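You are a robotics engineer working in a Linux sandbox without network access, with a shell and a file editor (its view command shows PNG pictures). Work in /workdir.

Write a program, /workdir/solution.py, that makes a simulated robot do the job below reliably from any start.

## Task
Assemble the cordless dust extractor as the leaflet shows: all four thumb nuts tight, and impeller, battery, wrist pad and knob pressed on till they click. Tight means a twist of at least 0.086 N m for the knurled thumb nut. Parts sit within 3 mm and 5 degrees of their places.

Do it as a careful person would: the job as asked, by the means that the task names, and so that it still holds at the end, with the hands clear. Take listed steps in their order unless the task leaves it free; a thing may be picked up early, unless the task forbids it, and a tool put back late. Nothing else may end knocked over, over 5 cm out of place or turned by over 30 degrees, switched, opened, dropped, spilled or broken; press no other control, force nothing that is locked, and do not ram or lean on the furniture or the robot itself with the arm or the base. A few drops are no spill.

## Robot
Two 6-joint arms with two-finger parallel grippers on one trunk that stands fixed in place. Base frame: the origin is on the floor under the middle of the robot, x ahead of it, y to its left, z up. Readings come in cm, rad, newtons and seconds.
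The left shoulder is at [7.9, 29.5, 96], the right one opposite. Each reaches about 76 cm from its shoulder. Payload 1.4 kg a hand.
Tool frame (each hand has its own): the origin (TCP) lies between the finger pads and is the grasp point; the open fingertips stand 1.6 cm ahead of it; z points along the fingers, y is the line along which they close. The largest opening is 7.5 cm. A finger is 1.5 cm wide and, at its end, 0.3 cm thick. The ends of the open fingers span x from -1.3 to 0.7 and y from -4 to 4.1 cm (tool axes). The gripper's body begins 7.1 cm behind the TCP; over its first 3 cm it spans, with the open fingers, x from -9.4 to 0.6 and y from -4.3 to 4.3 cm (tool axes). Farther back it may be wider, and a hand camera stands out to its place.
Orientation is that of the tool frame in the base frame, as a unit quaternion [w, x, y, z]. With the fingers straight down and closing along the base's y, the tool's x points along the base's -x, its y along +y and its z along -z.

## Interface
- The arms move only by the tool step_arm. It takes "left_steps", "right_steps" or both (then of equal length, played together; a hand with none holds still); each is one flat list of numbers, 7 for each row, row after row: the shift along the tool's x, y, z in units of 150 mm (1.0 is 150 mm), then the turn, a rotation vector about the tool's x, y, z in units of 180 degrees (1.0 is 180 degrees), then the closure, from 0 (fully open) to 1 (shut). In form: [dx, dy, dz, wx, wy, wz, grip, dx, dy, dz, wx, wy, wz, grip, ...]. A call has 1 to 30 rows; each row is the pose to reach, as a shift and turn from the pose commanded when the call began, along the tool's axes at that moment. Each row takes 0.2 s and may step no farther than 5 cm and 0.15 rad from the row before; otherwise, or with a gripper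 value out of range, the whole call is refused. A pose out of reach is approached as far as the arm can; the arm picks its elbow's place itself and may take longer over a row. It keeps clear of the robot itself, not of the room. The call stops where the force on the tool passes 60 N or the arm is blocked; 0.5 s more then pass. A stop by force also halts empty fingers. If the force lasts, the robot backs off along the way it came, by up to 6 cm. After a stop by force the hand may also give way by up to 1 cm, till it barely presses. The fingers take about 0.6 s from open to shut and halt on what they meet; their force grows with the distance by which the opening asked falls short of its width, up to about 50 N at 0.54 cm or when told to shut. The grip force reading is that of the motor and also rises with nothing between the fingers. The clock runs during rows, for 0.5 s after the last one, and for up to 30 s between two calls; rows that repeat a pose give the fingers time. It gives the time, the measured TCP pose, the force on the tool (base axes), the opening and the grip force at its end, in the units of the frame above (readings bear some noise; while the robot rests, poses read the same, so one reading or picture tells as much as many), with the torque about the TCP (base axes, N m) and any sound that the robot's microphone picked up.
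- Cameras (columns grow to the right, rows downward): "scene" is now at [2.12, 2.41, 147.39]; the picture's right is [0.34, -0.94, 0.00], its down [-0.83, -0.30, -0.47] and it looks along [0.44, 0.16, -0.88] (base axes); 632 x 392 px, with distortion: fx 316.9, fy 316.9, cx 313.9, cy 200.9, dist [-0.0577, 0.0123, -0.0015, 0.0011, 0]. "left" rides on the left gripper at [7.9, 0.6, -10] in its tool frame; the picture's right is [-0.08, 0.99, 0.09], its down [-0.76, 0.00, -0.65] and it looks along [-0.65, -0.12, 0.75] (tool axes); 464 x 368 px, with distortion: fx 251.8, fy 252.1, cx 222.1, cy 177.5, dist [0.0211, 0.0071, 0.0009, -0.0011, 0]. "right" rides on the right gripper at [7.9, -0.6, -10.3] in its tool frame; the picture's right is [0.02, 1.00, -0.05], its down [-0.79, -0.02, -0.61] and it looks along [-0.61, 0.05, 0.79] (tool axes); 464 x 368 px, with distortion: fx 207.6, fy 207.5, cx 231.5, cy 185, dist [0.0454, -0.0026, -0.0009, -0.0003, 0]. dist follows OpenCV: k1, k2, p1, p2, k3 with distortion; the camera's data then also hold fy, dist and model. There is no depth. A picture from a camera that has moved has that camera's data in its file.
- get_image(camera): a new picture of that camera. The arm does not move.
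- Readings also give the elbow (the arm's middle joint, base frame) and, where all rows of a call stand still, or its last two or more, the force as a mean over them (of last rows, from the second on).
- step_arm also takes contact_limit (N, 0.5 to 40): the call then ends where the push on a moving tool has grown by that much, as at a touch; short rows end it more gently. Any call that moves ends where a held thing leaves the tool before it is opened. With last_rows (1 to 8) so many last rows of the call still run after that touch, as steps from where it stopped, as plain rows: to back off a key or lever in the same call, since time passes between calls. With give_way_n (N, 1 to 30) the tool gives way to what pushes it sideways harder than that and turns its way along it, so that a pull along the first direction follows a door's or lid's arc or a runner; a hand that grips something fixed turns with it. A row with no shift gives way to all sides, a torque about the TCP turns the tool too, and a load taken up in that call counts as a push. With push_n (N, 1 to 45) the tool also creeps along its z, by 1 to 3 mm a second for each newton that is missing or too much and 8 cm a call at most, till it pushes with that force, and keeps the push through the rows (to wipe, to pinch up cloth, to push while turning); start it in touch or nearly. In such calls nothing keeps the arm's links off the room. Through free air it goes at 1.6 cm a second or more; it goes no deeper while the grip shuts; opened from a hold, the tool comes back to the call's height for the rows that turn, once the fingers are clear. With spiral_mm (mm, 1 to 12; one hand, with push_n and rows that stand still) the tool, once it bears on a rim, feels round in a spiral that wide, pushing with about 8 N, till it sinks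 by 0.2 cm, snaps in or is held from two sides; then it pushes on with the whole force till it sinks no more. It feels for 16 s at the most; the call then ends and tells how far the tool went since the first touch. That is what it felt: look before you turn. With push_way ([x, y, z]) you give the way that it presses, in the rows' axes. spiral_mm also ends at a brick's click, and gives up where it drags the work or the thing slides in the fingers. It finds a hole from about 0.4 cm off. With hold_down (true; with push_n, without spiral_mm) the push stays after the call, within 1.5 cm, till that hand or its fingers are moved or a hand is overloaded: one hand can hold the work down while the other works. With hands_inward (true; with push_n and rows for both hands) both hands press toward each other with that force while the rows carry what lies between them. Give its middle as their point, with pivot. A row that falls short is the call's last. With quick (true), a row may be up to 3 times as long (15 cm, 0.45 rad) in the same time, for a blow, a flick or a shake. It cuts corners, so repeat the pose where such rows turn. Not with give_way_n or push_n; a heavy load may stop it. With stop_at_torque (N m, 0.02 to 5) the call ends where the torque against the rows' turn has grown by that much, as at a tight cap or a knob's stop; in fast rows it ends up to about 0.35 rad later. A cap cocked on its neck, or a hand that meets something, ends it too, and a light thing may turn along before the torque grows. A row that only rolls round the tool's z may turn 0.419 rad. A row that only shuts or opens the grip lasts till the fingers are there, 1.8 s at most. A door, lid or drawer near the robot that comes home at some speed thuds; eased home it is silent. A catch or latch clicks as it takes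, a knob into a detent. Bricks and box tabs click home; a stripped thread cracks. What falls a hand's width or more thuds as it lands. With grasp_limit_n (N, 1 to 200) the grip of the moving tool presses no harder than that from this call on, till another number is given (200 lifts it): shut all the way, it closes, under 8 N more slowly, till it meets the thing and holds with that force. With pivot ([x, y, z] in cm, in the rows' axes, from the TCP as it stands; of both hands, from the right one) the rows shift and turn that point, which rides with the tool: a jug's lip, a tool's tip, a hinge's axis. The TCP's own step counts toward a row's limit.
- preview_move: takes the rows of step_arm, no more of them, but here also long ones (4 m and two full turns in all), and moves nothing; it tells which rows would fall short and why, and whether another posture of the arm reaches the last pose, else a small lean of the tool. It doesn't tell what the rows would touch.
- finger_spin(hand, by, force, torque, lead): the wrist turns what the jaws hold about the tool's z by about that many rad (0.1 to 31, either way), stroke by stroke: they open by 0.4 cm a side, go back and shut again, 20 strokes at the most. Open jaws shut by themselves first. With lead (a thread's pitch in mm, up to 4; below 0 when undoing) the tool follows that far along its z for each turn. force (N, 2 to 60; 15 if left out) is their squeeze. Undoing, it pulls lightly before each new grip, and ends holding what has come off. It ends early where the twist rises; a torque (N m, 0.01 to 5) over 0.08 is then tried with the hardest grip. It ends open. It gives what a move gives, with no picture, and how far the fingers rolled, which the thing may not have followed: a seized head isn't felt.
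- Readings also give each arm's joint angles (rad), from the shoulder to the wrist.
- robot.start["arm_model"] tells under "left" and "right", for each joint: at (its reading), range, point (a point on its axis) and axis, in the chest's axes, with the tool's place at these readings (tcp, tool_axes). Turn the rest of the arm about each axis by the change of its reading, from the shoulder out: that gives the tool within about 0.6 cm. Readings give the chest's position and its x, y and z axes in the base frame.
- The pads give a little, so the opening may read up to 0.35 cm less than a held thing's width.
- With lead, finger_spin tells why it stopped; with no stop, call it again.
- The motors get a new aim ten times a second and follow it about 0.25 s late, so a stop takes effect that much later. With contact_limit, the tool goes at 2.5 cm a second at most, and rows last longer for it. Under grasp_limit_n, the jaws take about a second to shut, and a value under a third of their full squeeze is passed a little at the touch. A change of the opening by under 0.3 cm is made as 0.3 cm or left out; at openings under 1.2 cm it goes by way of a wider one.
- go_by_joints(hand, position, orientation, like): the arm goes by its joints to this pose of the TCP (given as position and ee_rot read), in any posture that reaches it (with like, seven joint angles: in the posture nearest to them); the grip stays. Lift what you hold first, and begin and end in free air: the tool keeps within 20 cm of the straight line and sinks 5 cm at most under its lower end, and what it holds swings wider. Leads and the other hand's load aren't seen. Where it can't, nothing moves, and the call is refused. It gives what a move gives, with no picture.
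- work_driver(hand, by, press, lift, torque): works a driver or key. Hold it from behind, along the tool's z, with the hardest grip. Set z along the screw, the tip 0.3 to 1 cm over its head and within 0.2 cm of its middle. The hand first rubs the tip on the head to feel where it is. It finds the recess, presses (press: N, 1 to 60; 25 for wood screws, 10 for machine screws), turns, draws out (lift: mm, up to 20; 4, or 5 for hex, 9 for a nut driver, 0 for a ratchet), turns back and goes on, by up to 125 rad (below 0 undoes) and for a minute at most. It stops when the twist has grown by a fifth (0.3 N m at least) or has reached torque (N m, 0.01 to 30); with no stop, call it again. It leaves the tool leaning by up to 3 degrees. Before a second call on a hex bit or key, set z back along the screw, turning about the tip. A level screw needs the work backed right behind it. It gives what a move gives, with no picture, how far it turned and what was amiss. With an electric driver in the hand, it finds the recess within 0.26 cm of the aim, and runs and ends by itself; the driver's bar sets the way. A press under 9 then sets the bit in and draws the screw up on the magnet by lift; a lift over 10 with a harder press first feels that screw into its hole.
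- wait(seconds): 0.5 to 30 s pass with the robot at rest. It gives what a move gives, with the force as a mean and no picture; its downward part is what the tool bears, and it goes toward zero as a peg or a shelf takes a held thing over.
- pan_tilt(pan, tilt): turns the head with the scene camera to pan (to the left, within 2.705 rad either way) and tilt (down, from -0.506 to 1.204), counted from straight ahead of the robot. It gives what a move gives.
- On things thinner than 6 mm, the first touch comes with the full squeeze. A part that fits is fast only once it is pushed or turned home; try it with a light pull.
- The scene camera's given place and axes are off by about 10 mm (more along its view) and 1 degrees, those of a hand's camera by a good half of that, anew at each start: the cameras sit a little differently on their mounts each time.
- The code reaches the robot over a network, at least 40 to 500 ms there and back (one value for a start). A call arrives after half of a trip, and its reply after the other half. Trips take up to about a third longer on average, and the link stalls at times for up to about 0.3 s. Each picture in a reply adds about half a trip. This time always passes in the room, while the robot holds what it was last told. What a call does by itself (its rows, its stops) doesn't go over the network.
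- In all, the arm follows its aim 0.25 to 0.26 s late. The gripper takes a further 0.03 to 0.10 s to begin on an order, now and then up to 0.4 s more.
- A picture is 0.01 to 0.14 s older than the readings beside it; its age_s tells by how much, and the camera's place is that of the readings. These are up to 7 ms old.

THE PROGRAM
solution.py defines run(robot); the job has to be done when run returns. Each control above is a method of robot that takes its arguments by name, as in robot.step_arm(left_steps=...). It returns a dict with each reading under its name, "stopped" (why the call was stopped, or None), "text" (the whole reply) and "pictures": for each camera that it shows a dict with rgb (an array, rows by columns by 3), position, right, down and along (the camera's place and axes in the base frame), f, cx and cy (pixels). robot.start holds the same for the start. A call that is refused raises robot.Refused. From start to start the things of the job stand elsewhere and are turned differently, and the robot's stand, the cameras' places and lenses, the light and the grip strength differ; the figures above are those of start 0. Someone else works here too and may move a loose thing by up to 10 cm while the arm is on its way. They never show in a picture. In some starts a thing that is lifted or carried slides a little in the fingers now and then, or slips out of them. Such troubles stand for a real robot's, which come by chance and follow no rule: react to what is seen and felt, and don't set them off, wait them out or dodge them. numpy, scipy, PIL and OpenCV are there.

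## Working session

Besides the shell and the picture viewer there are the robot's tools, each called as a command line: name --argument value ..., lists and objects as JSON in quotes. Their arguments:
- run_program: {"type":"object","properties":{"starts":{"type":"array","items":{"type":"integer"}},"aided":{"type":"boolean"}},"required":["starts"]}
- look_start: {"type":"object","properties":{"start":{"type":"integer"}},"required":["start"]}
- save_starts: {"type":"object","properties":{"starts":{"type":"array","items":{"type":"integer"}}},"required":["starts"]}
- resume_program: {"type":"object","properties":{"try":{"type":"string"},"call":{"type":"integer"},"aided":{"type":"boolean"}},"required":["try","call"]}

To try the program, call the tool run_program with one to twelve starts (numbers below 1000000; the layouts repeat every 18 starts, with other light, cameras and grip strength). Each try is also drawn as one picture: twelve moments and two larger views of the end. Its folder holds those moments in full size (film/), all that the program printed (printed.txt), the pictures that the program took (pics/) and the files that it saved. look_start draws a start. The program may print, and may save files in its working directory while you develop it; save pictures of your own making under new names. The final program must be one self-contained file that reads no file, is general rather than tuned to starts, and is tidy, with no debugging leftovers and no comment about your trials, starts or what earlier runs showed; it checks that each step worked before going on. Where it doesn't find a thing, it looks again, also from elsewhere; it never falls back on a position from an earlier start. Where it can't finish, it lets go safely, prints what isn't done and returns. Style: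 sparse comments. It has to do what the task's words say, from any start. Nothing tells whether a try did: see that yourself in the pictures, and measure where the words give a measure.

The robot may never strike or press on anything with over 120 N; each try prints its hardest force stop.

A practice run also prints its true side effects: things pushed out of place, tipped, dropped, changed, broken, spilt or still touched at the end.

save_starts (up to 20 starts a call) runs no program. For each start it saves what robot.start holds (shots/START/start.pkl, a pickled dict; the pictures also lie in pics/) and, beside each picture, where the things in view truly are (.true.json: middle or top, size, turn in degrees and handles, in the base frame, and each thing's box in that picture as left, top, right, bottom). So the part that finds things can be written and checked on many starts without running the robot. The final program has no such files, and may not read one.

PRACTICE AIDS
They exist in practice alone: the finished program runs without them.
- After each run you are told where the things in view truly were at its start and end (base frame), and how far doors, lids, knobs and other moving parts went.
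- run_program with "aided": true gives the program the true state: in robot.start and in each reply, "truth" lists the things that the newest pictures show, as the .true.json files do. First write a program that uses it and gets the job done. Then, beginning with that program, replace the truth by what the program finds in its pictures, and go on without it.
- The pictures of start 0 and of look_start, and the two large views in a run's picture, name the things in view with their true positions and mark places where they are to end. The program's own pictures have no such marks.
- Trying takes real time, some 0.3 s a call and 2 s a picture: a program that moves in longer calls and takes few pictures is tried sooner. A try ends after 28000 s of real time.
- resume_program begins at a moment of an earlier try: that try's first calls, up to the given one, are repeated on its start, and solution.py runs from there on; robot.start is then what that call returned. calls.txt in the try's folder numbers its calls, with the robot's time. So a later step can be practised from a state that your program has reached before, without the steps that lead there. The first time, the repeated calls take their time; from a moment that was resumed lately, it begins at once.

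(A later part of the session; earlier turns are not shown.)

View /workdir/v/a.png

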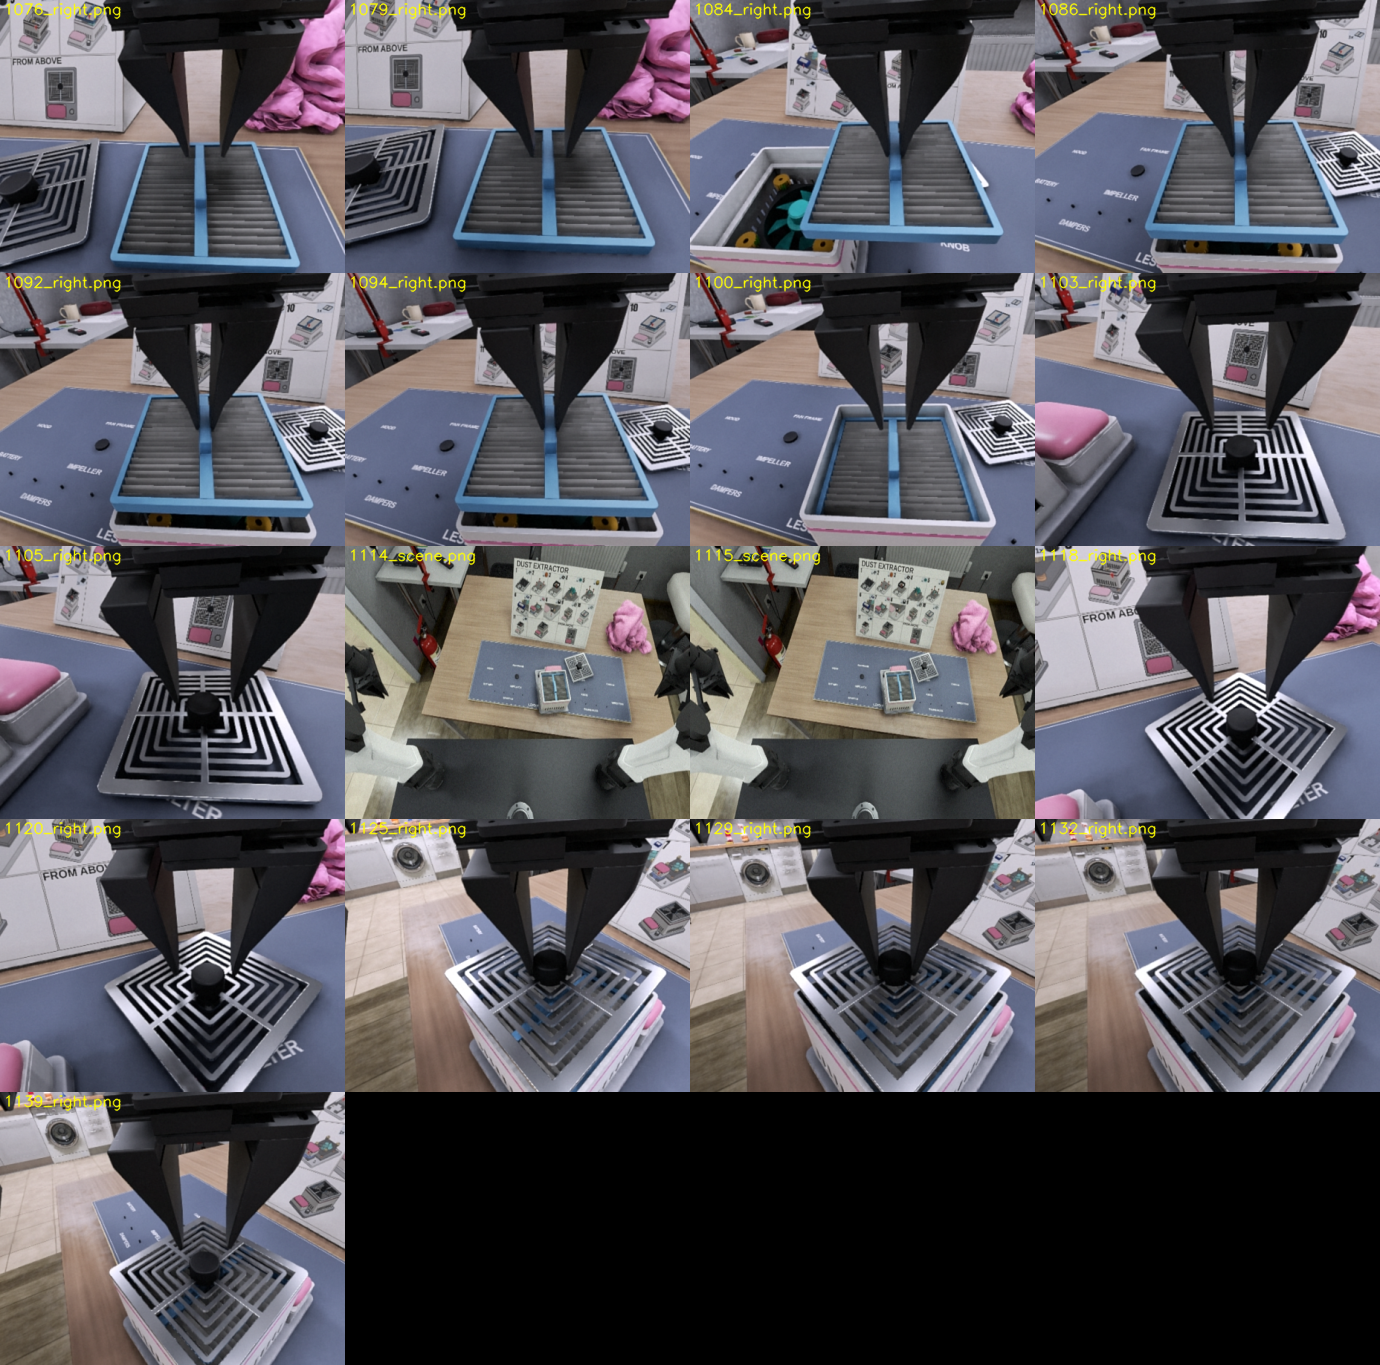

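```bash
cd /workdir && cat src/i_job.py
```

```text
# ---------------------------------------------------------------- the job

@dataclasses.dataclass
class Step:
    """A part comes down from rise above its seat, meets its guide at entry, and is in it once lower than inside.
    It is lined up by the fitted things of the kinds in base. plug is 1 for a square part that goes into
    its guide, and -1 for one that goes over it; a snug one is brought in over a corner from the start."""
    kind: Kind
    seat: np.ndarray
    rise: float
    entry: float
    inside: float
    base: tuple = FIRM
    clicks: bool = False
    plug: int = 0
    snug: bool = False


STEPS = [*(Step(DAMPER, shift(*at, PLATE), 5.5, 4.08, 3.6) for at in STUDS),
         Step(FRAME, shift(*FAN, 2.93), 4.5, 3.02, 2.55),
         Step(IMPELLER, shift(*FAN, 3.43), 3.5, 1.95, 1.4, (FRAME,), clicks=True),
         *(Step(NUT, shift(*STUDS[k], 5.8), 2.0, 0.23, 0.155, (*FIRM, FRAME)) for k in (0, 3, 1, 2)),
         Step(BATTERY, shift(*BAY, DECK), 3.0, 1.1, 1.3, clicks=True, plug=1),
         Step(PAD, shift(*BAY, DECK), 3.6, 1.1, 0.6, clicks=True, plug=-1, snug=True),
         Step(KNOB, shift(*SHAFT, 1.6), 2.8, 1.0, 0.65, clicks=True),
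         Step(HOOD, shift(*FAN, DECK), 6.5, 0.5, 0.2, (*FIRM, FRAME), plug=-1),
         Step(FILTER, shift(*FAN, 7.4), 4.2, 2.4, 1.9, plug=1),
         Step(GRILLE, shift(*FAN, 9.3), 2.5, 0.5, 0.15, plug=1, snug=True)]
PECKS = 0.1 * np.array([(0, 0), (0, 0), (1.2, 0), (-1.2, 0), (2.5, 0), (-2.5, 0), (0, 1), (0, -1)])
CORNERS = (-1, 1), (1, 1), (-1, -1), (1, -1)
EASY, RETRIES = 9, 12
NUT_RUN, NUT_OPENING, TIGHT = 6.4 * 2 * np.pi, 3.2, 0.14


class Job(Hands):
    def get_ready(self):
        for arm in self.arms:
            arm.follow(arm.sweep(arm.q, arm.cal.joints(self.rest(arm.side))))
        for pan in (0, 0.25, -0.25):
            with contextlib.suppress(Trouble):
                view = self.take_bearings(pan)
                self.find([view], CHASSIS)
            if self.things:
                break
        else:
            raise Trouble("the chassis is not in sight")
        self.chassis = self.things[0]
        self.chassis.T, self.chassis.seat = slide_to(flat(self.chassis.T), self.level, view.T[:3, 3]), np.eye(4)
        for kind in (IMPELLER, FRAME, PAD, HOOD, FILTER, GRILLE, BATTERY):
            self.find([view], kind)
        views = []
        for arm in self.arms[::-1]:
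            views += self.calibrate(arm)
            self.arms[0].cal.x[:6] = gap(arm.cal.base @ shift(*shoulder(1)), shift(*shoulder(1)))
            self.sight_shelf(view)
            DEV["tag"] = "survey"  #dev
            slants = [(0, -20, 0), (0, -35, 0), (0, 0, 0), (0, 15, 0), (60, -20, 0), (-60, -20, 0), (0, 30, 0), (0, 50, 0)]
            views += filter(None, (self.peer(arm, apply(self.board.T, [-10, y * arm.side, 1]), 24, slants, 1.6) for y in (4, 20, 36)))
        self.find_small(views, [DAMPER, NUT, KNOB])

    def take_stock(self):
        """Checks from the head that the large things are still where they were."""
        view = self.overview()
        whole = self.assembly((*FIRM, FRAME, IMPELLER))[1]
        for thing in [self.chassis] + [t for t in self.things if t.seat is None and t.grip is None and not t.kind.small]:
            kind = dataclasses.replace(CHASSIS, shape=whole) if thing is self.chassis else thing.kind
            known = self.things
            self.things = [t for t in known if t is not thing and (t.seat is None or thing is not self.chassis)]
            fit = Fit(view, kind.shape, thing.T, spread(0.5, 0.05, 0.3, 3), self.in_the_way(view, thing.middle), (3, 2, 2))
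            say("  stock", kind.name, fit.share, fit.count, showgap(gap(fit.T, thing.T)))  #dev
            if fit.share < 0.65:
                fit = self.find_large(view, kind, thing.T[:3, 3] + lattice((-6, 6, 2), (-6, 6, 2), (0, 0, 1)))
            if not fit and thing is self.chassis:
                fit = self.find_large(view, kind, thing.T[:3, 3] + lattice((-12, 12, 3), (-24, 24, 5), (0, 0, 1)))
            self.things = known
            if fit and (norm(gap(fit.T, thing.T)[:2]) > 0.5 or abs(gap(fit.T, thing.T)[5]) > 3 * DEG):
                thing.T = fit.T
        self.move_chassis(pose(rot_z(yaw_of(self.chassis.T)), (*self.chassis.T[:2, 3], self.level)))

    def recover(self):
        """After trouble: gets the hand clear and empty, and looks at how things now lie."""
        arm = next((arm for arm in self.arms if arm.held), self.active)
        if arm:
            self.spoiled.append(arm.bound_for)
            if arm.hemmed_in:
                arm.back_off()
            arm.relax()
            if arm.held and (self.clicked or not arm.held.fills(arm.width) or self.caught(arm)):
                self.lose(arm.held, arm.tool[:3, 3])
                arm.held = None
            if not arm.held:
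                arm.grip(min(max(arm.width + 0.8, arm.opening), 7.5))
            if arm.tool[2, 3] < self.level + 14:
                arm.rise(5.5)
        self.take_stock()
        if arm and arm.held:
            self.put_aside(arm)

    def fetch(self, step):
        """Gives the arm once it holds the step's part as the seat needs it; None after a move that only prepares that."""
        kind = step.kind
        if self.missing(kind):
            self.seek(kind, self.last_seen.get(kind))
        if not self.loose(kind):
            raise Trouble(f"no {kind.name} is to be seen")
        if kind in (FILTER, GRILLE) and remoteness(self.loose(kind)[0].T) > 3 and self.rake(self.loose(kind)[0]):
            return None
        strays = [part for part in self.loose(kind) if (abs(apply(inv(self.chassis.T), part.middle)[:2]) < CHASSIS.size[:2]).all()]
        parts = sorted(strays or self.loose(kind), key=lambda part: (part.tries, part.kind.small and tilt_of(part.T) > 0.3))
        upright = [part for part in parts if not kind.small or tilt_of(part.T) < 0.3]
        puts = self.holds(parts[0], self.chassis.T @ step.seat, step.rise)
        if not puts:
            raise Trouble(f"the seat of the {kind.name} is out of reach")
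        strain, arm, hold, tool, part = min(((*self.carry(self.holds(part, part.T, ways=puts), puts), part) for part in upright),
                                            key=lambda plan: plan[0] + 3 * plan[4].tries, default=[np.inf] * 5)
        say("plan", strain, min(p[0] for p in puts.values()))  #dev
        part = parts[0] if strain == np.inf else part
        part.tries += 1
        if strain < np.inf:
            if strain < EASY or not self.relay(part, puts, strain - 4):
                if not self.pick(arm, part, hold, tool):
                    raise Trouble(f"the fingers hold only the top of the {kind.name}")
                return arm
        else:
            self.make_handy(part, puts, part in upright)
        part.tries -= 1
        return None

    def make_handy(self, part, puts, upright):
        """Rights a part, moves it out, or moves a neighbour away from it; with less room to spare if need be."""
        try:
            for self.daring in (0, 0.15, 0.3, 0.5):
                if self.relay(part, puts) if upright else self.stand_up(part):
                    return
                if upright and any(self.relay(thing, {}) for thing in self.hindrances(part)):
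                    return
            raise Trouble(f"the {part.kind.name} cannot be got at")
        finally:
            self.daring = 0

    def insert(self, arm, step):
        """Brings the held part into its guide and down; gives its seat, turned to suit."""
        part, gauged = arm.held, None
        seat = step.seat @ self.turned_to_suit(arm, self.chassis.T @ step.seat, step.rise)
        self.peek(arm, shift(z=step.rise) @ self.chassis.T @ seat @ inv(part.grip), step.base)
        self.travel(arm, shift(z=step.rise) @ self.chassis.T @ seat @ inv(part.grip))

        def sight(slant):
            view = self.look(arm)
            self.sight_held(view, part)
            self.sight_base(view, step.base)
            return shift(z=step.entry) @ self.chassis.T @ seat @ slant @ inv(part.grip)

        def depth():
            return arm.height(self.chassis.T @ seat @ inv(part.grip), part.grip[:3, 3])

        inward = apply(inv(self.chassis.T @ seat), shoulder(arm.side))[:2]
        corners = sorted(CORNERS, key=lambda corner: -inward @ corner)
        for attempt, offset in enumerate(PECKS):
            if part.kind is NUT and (attempt % 3 == 0 or norm(gap(part.grip, gauged)[:3]) > 0.1):
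                gauged, offset = self.gauge(arm, shift(z=step.entry) @ seat, sight), 0 * offset
                if self.stands_pull(arm, seat, False) and self.start_nut(arm, seat):
                    return seat
            turn = (attempt + step.snug) % 4
            if step.plug and turn:
                self.slide_in(arm, step, seat, sight, np.multiply(corners[turn // 3], 0.33 if attempt else 0.26))
            else:
                aside = rot_z(yaw_of(inv(part.grip) @ pose(FINGERS_DOWN))) @ (*offset * (not step.plug), 0)
                self.peck(arm, step, functools.partial(sight, shift(*aside)))
            if part.kind.small:
                say("  blind", showgap(gap(inv(self.chassis.T) @ arm.tool @ part.grip, seat)))  #dev
                sight(shift())
            say("PECK", attempt, "height", depth(), showgap(gap(inv(self.chassis.T) @ arm.tool @ part.grip, seat)), dev_where(self, arm, seat))  #dev
            if depth() < step.inside + 0.04 * min(step.entry, 0.5) * attempt or self.clicked and step.clicks:
                if step.entry > 1.2:
                    arm.lower(self.chassis.T @ seat @ inv(part.grip), part.grip[:3, 3])
                if part.kind is not NUT or self.start_nut(arm, seat):
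                    return seat
            elif part.kind is NUT and self.stands_pull(arm, seat, False) and self.start_nut(arm, seat):
                return seat
            elif part.kind is DAMPER:
                self.note_touch(arm, shift(z=step.entry) @ seat)
            arm.undip(1 if part.kind is NUT else 1.7)
        raise Trouble(f"the {part.kind.name} does not go into its place")

    def peck(self, arm, step, sight):
        """Dips the held part onto the mouth of its guide, and a little farther."""
        goal = self.line_up(arm, sight, arm.held.grip[:3, 3], 0.05)
        point = arm.held.grip[:3, 3]
        arm.dip(goal, point, 2)
        if step.entry < 1:
            arm.dip(shift(z=-min(step.entry + 0.05, 0.45)) @ goal, point, 3)
        else:
            arm.lower(shift(z=-1) @ goal, point)

    def gauge(self, arm, top, sight):
        """Rests a nut off centre on the top of its stud; gives its grip as mended by that touch."""
        nut = arm.held
        goal = self.line_up(arm, functools.partial(sight, shift(*0.36 * nut.grip[1, :3])), nut.grip[:3, 3], 0.07)
        arm.dip(shift(z=-0.2) @ goal, nut.grip[:3, 3], 2)
        sight(shift())
        self.note_touch(arm, top)
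        return nut.grip

    def note_touch(self, arm, top):
        """Mends how far from the camera a part is held, given that it rests at the height of top."""
        part, height = arm.held, (self.chassis.T @ top)[2, 3]
        step = gap(slide_to(part.T, height, (arm.tool @ arm.cal.mount)[:3, 3]), part.T)[:3]
        say("GAUGE", showgap(gap(inv(self.chassis.T) @ part.T, top)), step @ self.chassis.T[:3, :3] * 10, true_rel(part.kind.name, top))  #dev
        if abs(step[2]) < 0.35:
            part.grip = inv(arm.tool) @ shift(*step / max(1, norm(step) / (0.9 if part.kind is NUT else 0.3))) @ part.T

    def slide_in(self, arm, step, seat, sight, corner):
        """Dips one corner of a square part beside its guide, slides it up against the guide, and levels the part."""
        part = arm.held
        aside = -step.plug * np.r_[corner, 0]
        tilt = pose(rot(0.2 * np.cross(UP, np.r_[np.sign(corner) / part.kind.size[:2], 0])))
        goal = self.line_up(arm, functools.partial(sight, shift(*aside + 0.2 * UP) @ tilt), part.grip[:3, 3], 0.06)
        point, push = part.grip[:3, 3], (self.chassis.T @ seat)[:3, :3] @ unit(-aside)
        arm.dip(shift(z=-0.2) @ goal, point, 2)
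        for T, force in ((shift(*-0.1 * (np.sign(aside) + UP)) @ tilt, 3), (shift(z=-0.3), 2), (shift(z=-min(step.entry, 1)), 0)):
            say("  slide", showgap(gap(inv(self.chassis.T @ seat) @ arm.tool @ part.grip, shift(z=step.entry))), aside)  #dev
            tool = shift(z=step.entry) @ self.chassis.T @ seat @ T @ inv(part.grip)
            arm.follow(arm.line(tool, 0.25), extra=arm.bearing(force * push - (3 - force / 2) * UP, point))

    def press(self, arm, point, home):
        """Bears down ever harder, easing off in between, till something clicks or the tool point is far off the height home."""
        aim, push = arm.aim, arm.bearing(-UP, point)
        with contextlib.suppress(Trouble):
            for force in (20, 33, 44, 54):
                ramp = [*range(0, force - 5, 5), force - 4, force - 2]
                arm.play([aim + newtons * push for newtons in (*ramp[1:], force, *ramp[::-1])])
                say("  press", force, apply(arm.tool, point)[2] - home, (self.look(arm), [true_rel(k, s.seat) for s in STEPS for k in [s.kind.name] if k in DEV["tag"]])[1] if DEV["truth"] and force > 40 else "")  #dev
                if self.clicked or not -0.6 < apply(arm.tool, point)[2] - home < (0.8 if force < 30 else 0.5):
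                    break
        arm.relax()

    def press_with_tips(self, part):
        takes = self.holds(part, part.T)
        _, arm, _, tool = self.carry(takes, takes)
        if arm is None:
            raise Trouble(f"the {part.kind.name} cannot be got at")
        tool = shift(z=part.kind.size[2] - part.kind.floor) @ tool
        say("TIPS", arm.hand, np.arccos(-tool[2, 2]) / DEG)  #dev

        def sight():
            self.sight_base(self.look(arm))
            return shift(z=1) @ part.T @ tool

        self.travel(arm, shift(z=3) @ part.T @ tool, 0.7 if part.kind.small else 0.3)
        self.line_up(arm, sight, TIPS, 0.1)
        arm.lower(part.T @ tool, TIPS)
        self.press(arm, TIPS, apply(part.T @ tool, TIPS)[2])
        arm.rise(3.5)
        if not self.clicked:
            raise Trouble(f"the {part.kind.name} did not click")

    def seen_in_seat(self, part, view):
        kind = part.kind
        prior = spread(0.5, 0.02, 0.3, 0.1) if kind.small else spread(0.5, 0.05, 2, 4)
        with contextlib.suppress(Trouble):
            self.sight_base(view)
        others = self.in_the_way(view, part.middle, part)
        fit = search(view, kind.shape, [part.T], prior, others, 10, 2, (4, 3, 2))
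        if fit and not kind.small:
            fit = refine(view, kind.shape, fit, prior, others, part.T)
        say("CONFIRM", view.n, kind.name, fit and (round(float(fit.share), 2), int(fit.count), round(float(off_line(part.middle, fit.eye, Thing(kind, fit.T).middle)), 2), round(float(norm(gap(fit.T, part.T)[3:5]) / DEG), 1)), true_rel(kind.name, part.seat)); dev_fit(view, kind, fit)  #dev
        middle = part.middle - 0.25 * min(part.turned / NUT_RUN, 1) * UP
        return bool(fit and fit.share > 0.55 and fit.count > 25 and norm(gap(fit.T, part.T)[3:5]) < 3 * DEG
                    and off_line(middle, fit.eye, Thing(kind, fit.T).middle) < 0.28)

    def sits(self, part, arm=None):
        """Checks by eye that a part sits in its seat, first with the arm that let go of it; else counts it as loose or lost."""
        views = [self.look(arm)] if arm else []
        if views and self.seen_in_seat(part, views[0]):
            return True
        more = self.glance(part.middle)
        if any(self.seen_in_seat(part, view) for view in more):
            return True
        if part.kind.small:
            self.lose(part, part.middle)
            score, share, beside = self.identify([part.kind], part.middle, views + more)
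            say("  beside", score, share, beside and show(inv(part.T) @ beside.T))  #dev
            if score > 0.23 and share > 0.65 and norm(gap(beside.T, part.T)[:2]) > 0.6:
                self.things.append(beside)
            return False
        fit = max(filter(None, (self.askew(part, view) for view in views + more)), key=merit, default=None)
        say("  askew", fit and (fit.share, fit.count, showgap(gap(fit.T, part.T))))  #dev
        if fit and fit.share > 0.7 and fit.count > 60:
            part.seat, part.T, part.eye = None, fit.T, fit.eye
        else:
            self.lose(part, part.middle)
        return False

    def askew(self, part, view):
        """The best fit of a large part that lies tilted or too high on its seat."""
        shape, prior, others = part.kind.shape, spread(1.5, 1, 10, 10), self.in_the_way(view, part.middle, part)
        guesses = [nudge(part.T, np.r_[0, 0, lift, x, y, 0]) for lift, x, y in lattice((0.5, 2.5, 3), (-0.2, 0.2, 3), (-0.2, 0.2, 3))]
        fit = search(view, shape, guesses, prior, others, 25, 6)
        return fit and refine(view, shape, fit, prior, others)

    def fit(self, arm, step):
        part = arm.held
        DEV["tag"] = "put " + part.kind.name  #dev
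        seat = self.insert(arm, step)
        if step.clicks and not self.clicked:
            arm.play([arm.aim] * 3, 0, grasp_limit_n=200.0)
            self.press(arm, part.grip[:3, 3], (self.chassis.T @ seat)[2, 3])
        self.release(arm)
        part.seat, part.T = seat, self.chassis.T @ seat
        arm.rise(max(step.entry + 1, part.kind.headroom))
        return part

    def place(self, step):
        """Gets the step's part into its seat and makes it fast. One that was lost over its seat may be in it already."""
        part = next((t for t in self.things if t.kind is step.kind and t.seat is not None
                     and norm(gap(t.seat, step.seat)[:2]) < 1), None)
        if not part and norm((self.last_seen.get(step.kind, np.inf) - (self.chassis.T @ step.seat)[:3, 3])[:2]) < 7:
            if self.missing(step.kind):
                self.things.append(Thing(step.kind, self.chassis.T @ step.seat, seat=step.seat))
                part = self.things[-1] if self.sits(self.things[-1]) else None
        if not part:
            arm = next(filter(None, (self.fetch(step) for _ in range(5))), None)
            if arm is None:
                raise Trouble(f"the {step.kind.name} cannot be brought to its place")
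            part = self.fit(arm, step)
        if not self.sits(part, self.active):
            raise Trouble(f"the {step.kind.name} does not sit in its place")
        if step.clicks and not self.clicked:
            self.press_with_tips(part)
            self.place(step)
        if step.kind is NUT and DEV.get("loose nuts"): return  #dev
        if step.kind is NUT:
            self.tighten(part)

    def damper_astray(self):
        """Whether a damper has turned up on or beside the chassis since all were seen on their studs."""
        known, fan = len(self.loose(DAMPER)), apply(self.chassis.T, (*FAN, 0))
        leads = [point for point, _ in self.leads(self.overview(), [DAMPER], True) if 3.5 < norm((point - fan)[:2]) < 16]
        for views in map(self.glance, leads[:3]):
            self.find_small(views, [DAMPER, NUT])
            self.find_small(views, [DAMPER], True)
        return len(self.loose(DAMPER)) > known

    def start_nut(self, arm, seat):
        """Gives the nut its first turn, in the grip that brought it; tells whether it is then on its thread."""
        nut, axis, boxes, path = arm.held, (self.chassis.T @ seat)[:3, 3], self.obstacles(arm), []
        centred = norm(((arm.tool @ nut.grip)[:3, 3] - axis)[:2]) < 0.28
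        for angle in np.arange(1, 17) * 0.12:
            T = shift(*axis) @ spin(-angle) @ shift(*-axis) @ arm.tool
            q = arm.cal.joints(T, 0.05)
            if q is None or arm.cal.joints(above(T, 3), 0.05) is None or self.clearance(arm, q, NUT_OPENING, boxes, True) < 0.2:
                break
            path.append(q)
        if path:
            arm.follow(path + path[-1:], extra=arm.bearing(-2 * UP, TIPS))
        nut.turned = 0.12 * len(path)
        say("  started", nut.turned, arm.twist, dev_where(self, arm, seat))  #dev
        return self.stands_pull(arm, seat, True) if nut.turned > 0.5 else centred

    def stands_pull(self, arm, seat, in_doubt):
        """Whether the held nut stays on its stud when the hand lifts a little; if so, the hand comes down again."""
        nut, down = arm.held, arm.tool
        arm.undip(0.7)
        view = self.look(arm)
        with contextlib.suppress(Trouble):
            self.sight_held(view, nut)
        group, shape = self.assembly((*FIRM, FRAME))
        fit = search(view, shape, [self.chassis.T], spread(0.5, 0.3, 1.5, 1.5), self.in_the_way(view, nut.middle, *group), 16)
        say("PULL", view.n, showgap(gap(arm.tool, down)), fit.share, off_line(nut.T[:3, 3], fit.eye, (fit.T @ seat)[:3, 3]), true_rel("nut", seat), [t["tilt"] for t in truth_of("chassis")]); dev_fit(view, CHASSIS, fit)  #dev
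        stays = off_line(nut.T[:3, 3], fit.eye, (fit.T @ seat)[:3, 3]) < 0.25 if fit and fit.share > 0.5 else in_doubt
        if stays:
            arm.dip(down, TIPS)
        return stays

    def caught(self, arm):
        """Whether what the hand holds is a nut that has caught on a thread."""
        at = inv(self.chassis.T) @ arm.tool @ arm.held.grip
        seats = [step.seat for step in STEPS if step.kind is arm.held.kind is NUT and norm(gap(step.seat, at)[:3]) < 1.2]
        return any(self.stands_pull(arm, seat, True) for seat in seats)

    def stroke_plan(self, nut):
        """The arm and pitch that can turn a nut through the widest angle, and the yaws where a stroke begins and ends."""
        axis, plans = nut.T[:3, 3], []
        for arm, pitch in itertools.product(self.arms, PITCHES):
            boxes, yaws = self.obstacles(arm, nut), heading(arm.side, axis) + np.linspace(1.8, -1.8, 37)
            strains = [self.strain(arm, grip_pose(axis, yaw, pitch), NUT_OPENING, boxes, 2) for yaw in yaws]
            for first, last in itertools.combinations(range(len(yaws)), 2):
                if last - first <= 24:
                    cost = np.mean(strains[first:last + 1]) + abs(pitch - 0.2) * 3 + 40 * max(pitch - 0.4, 0) + (arm is not self.active)
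                    plans.append((cost + 120 / (last - first), arm, pitch, yaws[first], yaws[last]))
        cost, *plan = min(plans, key=lambda plan: plan[0])
        if cost == np.inf:
            raise Trouble("a thumb nut cannot be got at")
        return plan

    def tighten(self, nut):
        """Runs a nut down with a grip light enough to slip, then twists it with a firm one till it is tight."""
        arm, pitch, begin, end = self.stroke_plan(nut)
        nut.hold = NUT.holds[0]
        say("TIGHTEN", arm.hand, pitch / DEG, begin - end); DEV["tag"] = "tighten"  #dev

        def at(yaw, lift=0.0):
            return grip_pose(nut.T[:3, 3] + (lift + 0.3 * max(1 - nut.turned / NUT_RUN, 0)) * UP, yaw, pitch)

        def swing(a, b, push=0.0, pace=0.125):
            """Turns the hand from yaw a to yaw b: bearing down, or else lifted clear of the frame."""
            n, (lift, lead_in) = int(abs(b - a) / pace) + 1, (0, ()) if push else (0.6, (0, 0, 0))
            path = [arm.cal.joints(at(a + (b - a) * k / n, lift)) for k in (*lead_in, *range(1, n), n - 0.4, n - 0.1, n)]
            if any(q is None for q in path):
                raise Trouble("the nut has moved out of reach")
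            arm.follow(path, extra=arm.bearing(-push * UP, TIPS))

        def sight():
            self.sight_base(self.look(arm), (*FIRM, FRAME))
            return at(begin)

        def settle(in_doubt):
            if in_doubt or norm(arm.landing(at(begin), TIPS)[0][:2]) > 0.3:
                self.line_up(arm, sight, TIPS, 0.2)
            arm.dip(at(begin), TIPS)

        def go_back(yaw, in_doubt):
            arm.grip(NUT_OPENING)
            swing(yaw, begin)
            settle(in_doubt)

        def pinch(squeeze):
            arm.grip(0, squeeze)
            if not nut.fills(arm.width):
                raise Trouble("the fingers missed a thumb nut")

        def twist():
            """The twist read along a few short, firm strokes."""
            yaw, readings = begin, []
            pinch(40)
            while yaw > max(end + 0.1, begin - 0.7) and sum(r > nut.drag + TIGHT for r in readings) < 2:
                swing(yaw, yaw - 0.15, 8, 0.05)
                yaw -= 0.15
                readings.append(arm.twist)
                if arm.twist > nut.drag + 1.6 * TIGHT:
                    readings.append(arm.twist)
            nut.turned += begin - yaw
            go_back(yaw, True)
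            say("  TWIST", nut.turned / 2 / np.pi, readings, true_rel("nut", nut.seat))  #dev
            return readings

        self.travel(arm, shift(z=2) @ at(begin), NUT_OPENING)
        settle(True)
        if nut.turned < 3:
            nut.drag = np.clip(np.median(twist()), 0.03, 0.15)
        due = NUT_RUN
        for count in itertools.count(1):
            if nut.turned > due:
                if sum(r > nut.drag + TIGHT for r in twist()) >= 2:
                    arm.rise(2.5)
                    nut.seat, nut.T = nut.seat @ shift(z=-0.4), nut.T @ shift(z=-0.4)
                    return
                due = nut.turned + 2
            if nut.turned > 2 * NUT_RUN:
                nut.turned /= 2
                raise Trouble("a thumb nut does not come tight")
            pinch(12 if nut.turned + begin - end < 0.86 * NUT_RUN else 6)
            nut.turned += begin - end
            swing(begin, end, 2)
            say("  stroke", nut.turned / 2 / np.pi, arm.twist, arm.width, showgap(gap(arm.tool, at(end))))  #dev
            if not nut.fills(arm.width):
                raise Trouble("the fingers slipped off a thumb nut")
            go_back(end, count % 3 == 0 or nut.turned > due or arm.q[2] < STRETCHED or norm(gap(arm.tool, at(end))[:2]) > 0.35)

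    def persist(self, action, *args):
        """Tries an action again after each trouble, up to a limit."""
        for attempt in itertools.count():
            try:
                if attempt:
                    self.recover()
                return action(*args)
            except Exception:
                say("TROUBLE", sys.exc_info()[1], "" if sys.exc_info()[0] is Trouble else "BUG " + traceback.format_exc())  #dev
                if sys.exc_info()[0] is SystemError: raise  #dev
                if attempt >= DEV.get("patience", 9): raise  #dev
                if attempt == RETRIES:
                    raise

    def do(self, step):
        self.sounds.clear()
        self.spoiled.clear()
        if step.kind in (DAMPER, FRAME, NUT, BATTERY):
            self.persist(self.draw_near, step.kind is not DAMPER)
        if step.kind is FRAME:
            for damper in STEPS[:4]:
                self.persist(self.place, damper)
        self.persist(self.place, step)
        if step.kind is FRAME and self.persist(self.damper_astray):
            frame = self.assembly([FRAME])[0][0]
            frame.seat = None
            self.persist(self.relay, frame, {})
            self.do(step)
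```

```bash
cd /workdir && cat src/e_arm.py | grep -v '#dev' | sed -n 1,250p
```

```text
# ---------------------------------------------------------------- one arm

class Trouble(Exception):
    """A step did not go as planned."""


class Arm:
    """Drives an arm by its joints, allowing for their friction and play. q is where the links stand."""

    PLAY = np.array([2.6, 1.0, 0.3, 0.8, 1.8, 2.0]) * 1e-3
    DRAG = np.array([8, 30, 15, 17, 18, 20]) * 1e-3
    STIFFNESS = np.array([80, 80, 80, 10, 10, 10.0])

    def __init__(self, robot, hand, sounds):
        self.robot, self.hand, self.side = robot, hand, 1 if hand == "left" else -1
        self.motor = read_joints(hand, self.side, robot.start)
        self.q, self.aim, self.load = self.motor.copy(), self.motor.copy(), 0.0
        self.trail = np.outer([0, 1, -1], self.DRAG)
        self.stick = self.trail.copy()
        self.width = self.opening = robot.start[hand + "_grip_width"]
        self.first_view = View(robot.start["pictures"].get(hand) or robot.get_image(camera=hand)["pictures"][hand])
        self.cal = Calibration(self.side, inv(forward(self.side, self.q)) @ self.first_view.given)
        self.held, self.sounds, self.twist = None, sounds, 0.0
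        self.bound_for = self.took_at = self.tool
        self.adrift = self.hemmed_in = False

    @property
    def tool(self):
        return self.cal.tool(self.q)

    def read(self, reply, aims=()):
        self.motor = read_joints(self.hand, self.side, reply)
        self.q = np.clip(self.q, self.motor - self.PLAY, self.motor + self.PLAY)
        self.width = reply[self.hand + "_grip_width"]
        self.twist = reply[self.hand + "_wrist_torque"][2]
        self.sounds.append(str(reply.get("heard", "")))
        why = reply["stopped"] or next((f"{key}: {reply[key]}" for key in reply if "out of reach" in key), None)
        self.hemmed_in = "robot's body" in reply["text"]
        if why:
            self.aim, self.adrift = self.motor - self.load, True
            short = aims and not reply["stopped"] and re.search(r"row (\d+):.*?short by ([\d.]+) cm", why)
            if short:  # unlike a stop, this leaves the motors pressing
                before, row = aims[int(short[1]) - 1:][:2]
                length = norm(gap(forward(self.side, row), forward(self.side, before))[:3])
                self.aim = row + (before - row) * float(short[2]) / max(length, float(short[2]), 0.01)
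            raise Trouble(why)

    def resync(self):
        """After a stop, gives the robot an outright pose again for later rows to count from."""
        T = forward(self.side, self.motor)
        with contextlib.suppress(self.robot.Refused):
            reply = self.robot.go_by_joints(hand=self.hand, position=T[:3, 3].tolist(), orientation=to_quaternion(T[:3, :3]),
                                            like=np.insert(self.motor, 2, 0).tolist())
            self.aim, self.adrift = self.motor - self.load, False
            self.read(reply)

    def play(self, aims, opening=None, **options):
        """Sends the motors through these aims, plus what it takes to bear the load; the fingers move toward the end."""
        rows, last = [], self.aim
        for aim in aims:
            step = gap(forward(self.side, aim), forward(self.side, last))
            parts = int(max(norm(step[:3]) / 4.5, norm(step[3:]) / 0.14)) + 1
            rows += [last + (aim - last) * (k + 1) / parts for k in range(parts)]
            last = aim
        for first in range(0, len(rows), 30):
            origin, aims, steps = inv(forward(self.side, self.aim + self.load)), [self.aim, *rows[first:first + 30]], []
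            self.load = self.bearing(self.held.kind.weight * UP, self.held.grip[:3, 3]) if self.held else 0.0
            for row, self.aim in enumerate(aims[1:], first):
                self.opening = self.opening if opening is None or row < len(rows) - 7 else opening
                T = origin @ forward(self.side, self.aim + self.load)
                steps += [*T[:3, 3] / 15, *rotvec(T[:3, :3]) / np.pi, np.clip(1 - self.opening / 7.5, 0, 1)]
            self.read(self.robot.step_arm(**{self.hand + "_steps": [float(x) for x in steps]}, **options), aims)

    def ease(self, aim):
        """Nears an aim ever more slowly, so that the motors do not overshoot it."""
        self.play([aim + (self.aim - aim) * left for left in (0.5, 0.25, 0.11, 0.04, 0)])

    def relax(self):
        """Lets a push die away."""
        self.play(np.linspace(self.aim, self.motor, 3 + int(abs(self.aim - self.motor).max() / 0.015))[1:])

    def back_off(self):
        """Draws away from the robot's own body."""
        self.play([self.aim + np.linalg.lstsq(self.jacobian(TIPS), [2, 0, 1, 0, 0, 0], rcond=None)[0]])

    def follow(self, path, opening=None, extra=0.0):
        """Leads the links along a path of joint angles, each motor aiming ahead by its friction."""
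        aims, way, turn, last = [], np.zeros(6, int), self.q.copy(), self.q.copy()
        for q in path:
            now = np.where(abs(q - last) > 0.0006, np.sign(q - last), way).astype(int)
            turn = np.where(now != way, last, turn)
            way, last = now, np.where((q - last) * now > 0, q, last)
            aims.append(q + way * self.PLAY + self.trail[way, range(6)])
        before = self.motor
        self.play(np.array(aims) + extra, opening)
        ran = (abs(last - turn) > 0.02) & (abs(self.motor - before) > 0.008)
        if not np.any(extra):
            self.q = np.where(ran, self.motor - way * self.PLAY, self.q)
            lag = way * np.clip(way * (self.aim - self.motor), 0.4 * self.DRAG, 1.8 * self.DRAG)
            ran[1:4] &= self.q[2] > STRETCHED
            self.trail[way, range(6)] += 0.5 * ran * (lag - self.trail[way, range(6)])

    def sweep(self, q0, q1, pace=4.0):
        """Rows of an even joint move in steps of up to pace cm, easing off at the end."""
        poses = [forward(self.side, q0 + (q1 - q0) * k / 6) for k in range(7)]
        steps = np.array([gap(a, b) for a, b in zip(poses[1:], poses)])
        n = int(6 * max(norm(steps[:, :3], axis=1).max(), norm(steps[:, 3:], axis=1).max() * 31) / pace) + 1
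        return [q0 + (q1 - q0) * k / n for k in (*range(1, n), n - 0.4, n - 0.1, n)]

    def line(self, T, pace=2.0):
        """Rows of a straight move of the tool, as far as it can go."""
        start, path = self.tool, []
        step = gap(T, start)
        n = int(max(norm(step[:3]), 31 * norm(step[3:])) / pace) + 1
        for k in (*range(1, n), n - 0.4, n - 0.1, n):
            q = self.cal.joints(nudge(start, step * k / n), 0.02)
            if q is None:
                break
            path.append(q)
        return path or [self.q]

    def glide(self, T, pace):
        self.follow(self.line(T, pace))

    def rise(self, height, pace=2.0):
        """Goes straight up; where the arm is too short for that, the shoulder does the rest."""
        goal = above(self.tool, height)
        path = self.line(goal, pace)
        lacking = goal[2, 3] - self.cal.tool(path[-1])[2, 3]
        if lacking > 0.3:
            path += self.sweep(path[-1], self.raised(path[-1], lacking), pace)
        self.follow(path)

    def grip(self, opening, squeeze=200):
        self.play([self.motor] * (3 if opening else 7), opening, grasp_limit_n=float(squeeze))

    def jacobian(self, point):
        return jacobian(self.side, self.q, apply(forward(self.side, self.q), point))

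    def landing(self, goal, point):
        """For a tool point that is to land as at goal by a dip of the shoulder alone:
        the miss as things stand, and the joint steps that mend it."""
        tool = self.tool
        here = apply(tool, point)
        error = np.r_[apply(goal, point) - here, gap(goal, tool)[3:]]
        J = self.jacobian(point)
        weight = np.array([100, 100, 100, 50, 50, 150])
        steps = np.linalg.lstsq(np.vstack([J * weight[:, None], np.diag([100, 0, 1e5, 20, 20, 20])]),
                                np.r_[error * weight, np.zeros(6)], rcond=None)[0]
        return error - J[:, 1] * error[2] / J[2, 1], steps

    def height(self, goal, point):
        return (apply(self.tool, point) - apply(goal, point))[2]

    def raised(self, q, height):
        """Joint angles q with the shoulder alone lifting the tool by height."""
        return q + np.eye(6)[1] * height / jacobian(self.side, q)[2, 1]

    def undip(self, height):
        self.follow(self.sweep(self.q, self.raised(self.q, height), 1.0))

    def hover(self, goal, point, spare):
        """Comes straight down to where a short dip leads to goal."""
        q = self.cal.joints(goal)
        if q is None:
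            raise Trouble("the place is out of reach")
        arc = jacobian(self.side, q)[:3, 1]
        height = np.clip(0.45 * abs(arc[2]) / norm(arc[:2]), 0.45, 0.85) + spare
        start = self.cal.tool(self.raised(q, height))
        if self.height(goal, point) < 1.5:
            self.rise(2 - self.height(goal, point), pace=1.0)
        if norm(gap(start, self.tool)[:2]) > 0.4 or self.height(goal, point) > 3.5:
            self.glide(shift(z=min(self.height(goal, point), 2.8) - height) @ start, pace=1.0)
        self.glide(start, pace=0.7)
        if self.height(goal, point) > height + 0.45:
            self.dip(shift(z=height) @ goal, point)

    def trim(self, goal, point, tolerance):
        """Mends the landing with the joints that move in fine steps."""
        start = self.q
        for attempt in range(6):
            miss, steps = self.landing(goal, point)
            way = (np.sign(steps) * (abs(steps) > [0.0012, 9, 9, tolerance / 30, tolerance / 25, 0.007])).astype(int)
            near = norm(miss[:2]) < tolerance * (1 + 0.15 * attempt) and abs(miss[5]) < 0.009
            if near or not way.any() or self.height(goal, point) < 0.2:
                return
            wanted = np.where(way, self.q + steps + way * self.PLAY, self.motor)
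            self.ease(wanted + self.stick[way, range(6)])
            lead = way * (self.stick[way, range(6)] + 0.6 * (wanted - self.motor))
            self.stick[way, range(6)] = way * np.clip(lead, 0.3 * self.DRAG, 2.2 * self.DRAG)
        if norm(miss[:2]) > 0.2 and abs(self.q - start).max() < 0.001:
            self.stick = np.outer([0, 1, -1], self.DRAG)
            raise Trouble("something holds the hand up")

    def bearing(self, force, point):
        """How far ahead the motors must aim for a tool point to bear with this force."""
        return self.jacobian(point)[:3].T @ force / 100 / self.STIFFNESS

    def dip(self, goal, point, force=0.0):
        """Lowers the shoulder alone till the tool point is at its goal, and bears on it."""
        step = self.bearing(-force * UP, point)[1] - self.height(goal, point) / self.jacobian(point)[2, 1]
        aims = np.tile(self.motor, (5, 1))
        aims[:, 1] = self.q[1] + self.PLAY[1] + self.trail[1, 1] + step * np.array([0.25, 0.5, 0.75, 1, 1])
        self.play(aims)

    def lower(self, T, point):
        self.follow(self.line(T, 0.4), extra=self.bearing(-2 * UP, point))

    def look(self):
        reply = self.robot.get_image(camera=self.hand)
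        self.sounds.append(str(reply.get("heard", "")))
        view = View(reply["pictures"][self.hand])
        view.q, view.width = self.q.copy(), self.width
        return self.place(view)

    def foresee(self, q):
        """A stand-in for the view from joint angles q, good for telling what it would show."""
        view = copy.copy(self.first_view)
        view.q, view.width = q, self.width
        return self.place(view)

    def place(self, view):
        view.tool = self.cal.tool(view.q)
        view.T = view.tool @ self.cal.mount
        view.fingers = (finger_shape(round(view.width, 2)), view.tool)
        return view

    def learn_fingers(self, view):
        """Notes where the camera sees its own fingers."""
        camera, view.T = view.T, self.cal.mount
        shape, prior = view.fingers[0], spread(0.8, 0.8, 1, 1)
        if self.cal.finger_fits:
            fit = Fit(view, shape, np.eye(4), prior)
        else:
            fit = search(view, shape, [shift(z=z) for z in (-0.7, 0, 0.7)], prior, radius=30, reaches=(10, 7, 4, 3, 2))
        if fit and fit.share > 0.5:
            cov = np.linalg.inv(fit.info / 10 + prior) + np.linalg.inv(spread(0.03, 0.03, 0.3, 0.3))
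            self.cal.finger_fits.append((inv(view.T) @ fit.T, np.linalg.inv(cov)))
        view.T = camera
```

```bash
cd /workdir && grep -n "def " src/h_hands.py && sed -n "/def pick/,/def release/p" src/h_hands.py && grep -n -A14 "GRILLE =" src/c_parts.py && grep -n -B1 -A16 "def grille" src/c_parts.py; cat dev/build.sh; cat dev/only.py | head -60
```

```text
9:def too_far(chassis):
13:def too_near(chassis):
17:def remoteness(T, easy=60):
21:def burden(chassis):
28:    def move_chassis(self, T):
33:    def lose(self, thing, point):
37:    def miss(self, thing):
41:    def assembly(self, kinds):
46:    def sight_base(self, view, kinds=FIRM, slack=0.5):
66:    def peek(self, arm, T, kinds):
70:        def shown(tool):
85:    def sight_small(self, view, thing):
88:        def fit_near(T):
110:    def sight_large(self, view, thing):
125:    def sight_held(self, view, thing):
145:    def line_up(self, arm, sight, point, tolerance):
161:    def holds(self, thing, T, rise=None, ways=None, skip=None):
177:    def any_holds(self, thing, skip=None):
181:    def carry(takes, puts):
186:    def grasp(self, arm, thing, hold, tool, sight):
196:        def aim():
229:    def pick(self, arm, thing, hold, tool):
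237:    def release(arm):
243:    def turned_to_suit(self, arm, T, rise):
251:    def set_down(self, arm, goal):
261:    def spots(self, thing):
274:    def put_aside(self, arm):
284:    def relay(self, thing, puts, limit=np.inf):
302:    def hindrances(self, thing):
307:    def stand_up(self, thing):
319:        def at(hold, point, yaw, pitch):
323:        def strain(arm, hold, *where):
326:        def plans(holds, ways):
349:    def pulls(self, body, handles, skip):
358:        def overhang(T):
372:    def best_pull(self, body, handles, skip=None):
375:    def rake(self, thing):
399:    def drag(self, handle, way):
401:        def sight(view):
432:    def draw_near(self, clear_way):
    def pick(self, arm, thing, hold, tool):
        sight = self.sight_small if thing.kind.small else self.sight_large
        sound = self.grasp(arm, thing, hold, tool, lambda view: sight(view, thing))
        arm.held, arm.took_at = thing, arm.tool
        arm.rise(thing.kind.headroom)
        return sound

    @staticmethod
    def release(arm):
188:GRILLE = Kind("grille", grille_shape(), (5.8, 5.8, 2.1, 0.5), hub_holds(2.3), 4, floor=0.9,
189-              boxes=(((0, 0), (5.8, 5.8, 0.75, 0.5)), ((0, 0), (1.2, 1.2, 2.1, 1.2))))
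190-PEGS = [(-3.3, -17.5), *((-9.8, 12.8 + 4.57 * k) for k in range(4)), *((-9.4, -12.65 - 5.03 * k) for k in range(4))]
191-BOARD = Kind("board", [patch(14.36, 38.88, 0.9, "blue", step=0.5)], (14.5, 39, 0.9, 0), fold=2, boxes=(
192-    ((0, 0), (14.5, 39, 0.9, 0)), ((-1.3, 17), (1.3, 1.3, 1.3, 1.3)), *((at, (0.25, 0.25, 1.7, 0.25)) for at in PEGS)))
193-SHELF = Kind("robot's shelf", [block(16.4, 58, 0, 6.8, step=50)], (16.2, 58, 6.6, 0))
194-
195-
196-@dataclasses.dataclass(eq=False)
197-class Thing:
198-    """T is where it lies, as seen from eye. Held by hold, it has the pose grip in the tool; fitted, seat on the chassis."""
199-    kind: Kind
200-    T: np.ndarray
201-    eye: np.ndarray = None
202-    hold: Hold = None
87-
88:def grille_shape():
89-    def off_spokes(x, y, z):
90-        return np.minimum(abs(x), abs(y)) > 0.45
91-    rings = ((5, "dark"), (4.63, "light"), (4.31, "dark"), (3.18, "light"), (2.86, "dark"))
92-    return [block(5.8, 5.8, 0.74, 0.75, "mirror", corner=0.5, step=0.3),
93-            drum(1.16, 0.75, 2.03, "dark", keep=lambda x, y, z: abs(z - 1.35) < 0.5, step=0.07),
94-            *(patch(half, half, 0.75, paint, keep=off_spokes, step=0.7) for half, paint in rings)]
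95-
96-
97-@dataclasses.dataclass(frozen=True)
98-class Hold:
99-    """The fingers come down with slack to spare, their tips at (x, y) and facing yaw, and close across width.
100-    One that stays lift above the usual height is a makeshift, only good for moving a thing out of a corner."""
101-    width: float
102-    x: float = 0.0
103-    y: float = 0.0
104-    yaw: float = 0.0
#!/bin/bash
# usage: build.sh [experiment.py]   (dev build)   |  build.sh final
cd /workdir
if [ "$1" = final ]; then python3 - <<'P'
import glob
parts=['\n'.join(l for l in open(f).read().split('\n') if not l.endswith('#dev')).strip('\n') for f in sorted(glob.glob('src/[a-z]_*.py'))]
open('solution.py','w').write('\n\n\n'.join(parts)+'\n')
P
else cat src/[a-z]_*.py dev/hooks.py "$@" > solution.py; fi
python3 -c "exec(open('/workdir/solution.py').read())" && wc -l solution.py
LIMIT = 13000
```

```bash
cd /workdir && python3 -c "
import cv2,numpy as np
d='runs/048_start188/pics/'
a=[cv2.imread(d+f)[::-1,::-1] for f in ('1103_right.png','1105_right.png')]
a=[cv2.resize(x[110:330,100:370],None,fx=2.5,fy=2.5,interpolation=cv2.INTER_CUBIC) for x in a]
b=[cv2.imread(d+f) for f in ('239_scene.png','1114_scene.png')]
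b=[cv2.resize(x[130:240,350:485],None,fx=5,fy=5,interpolation=cv2.INTER_CUBIC) for x in b]
cv2.imwrite('v/b.png',np.vstack([np.hstack(a),np.hstack(b)]))
"
```

```text
(no output)
```

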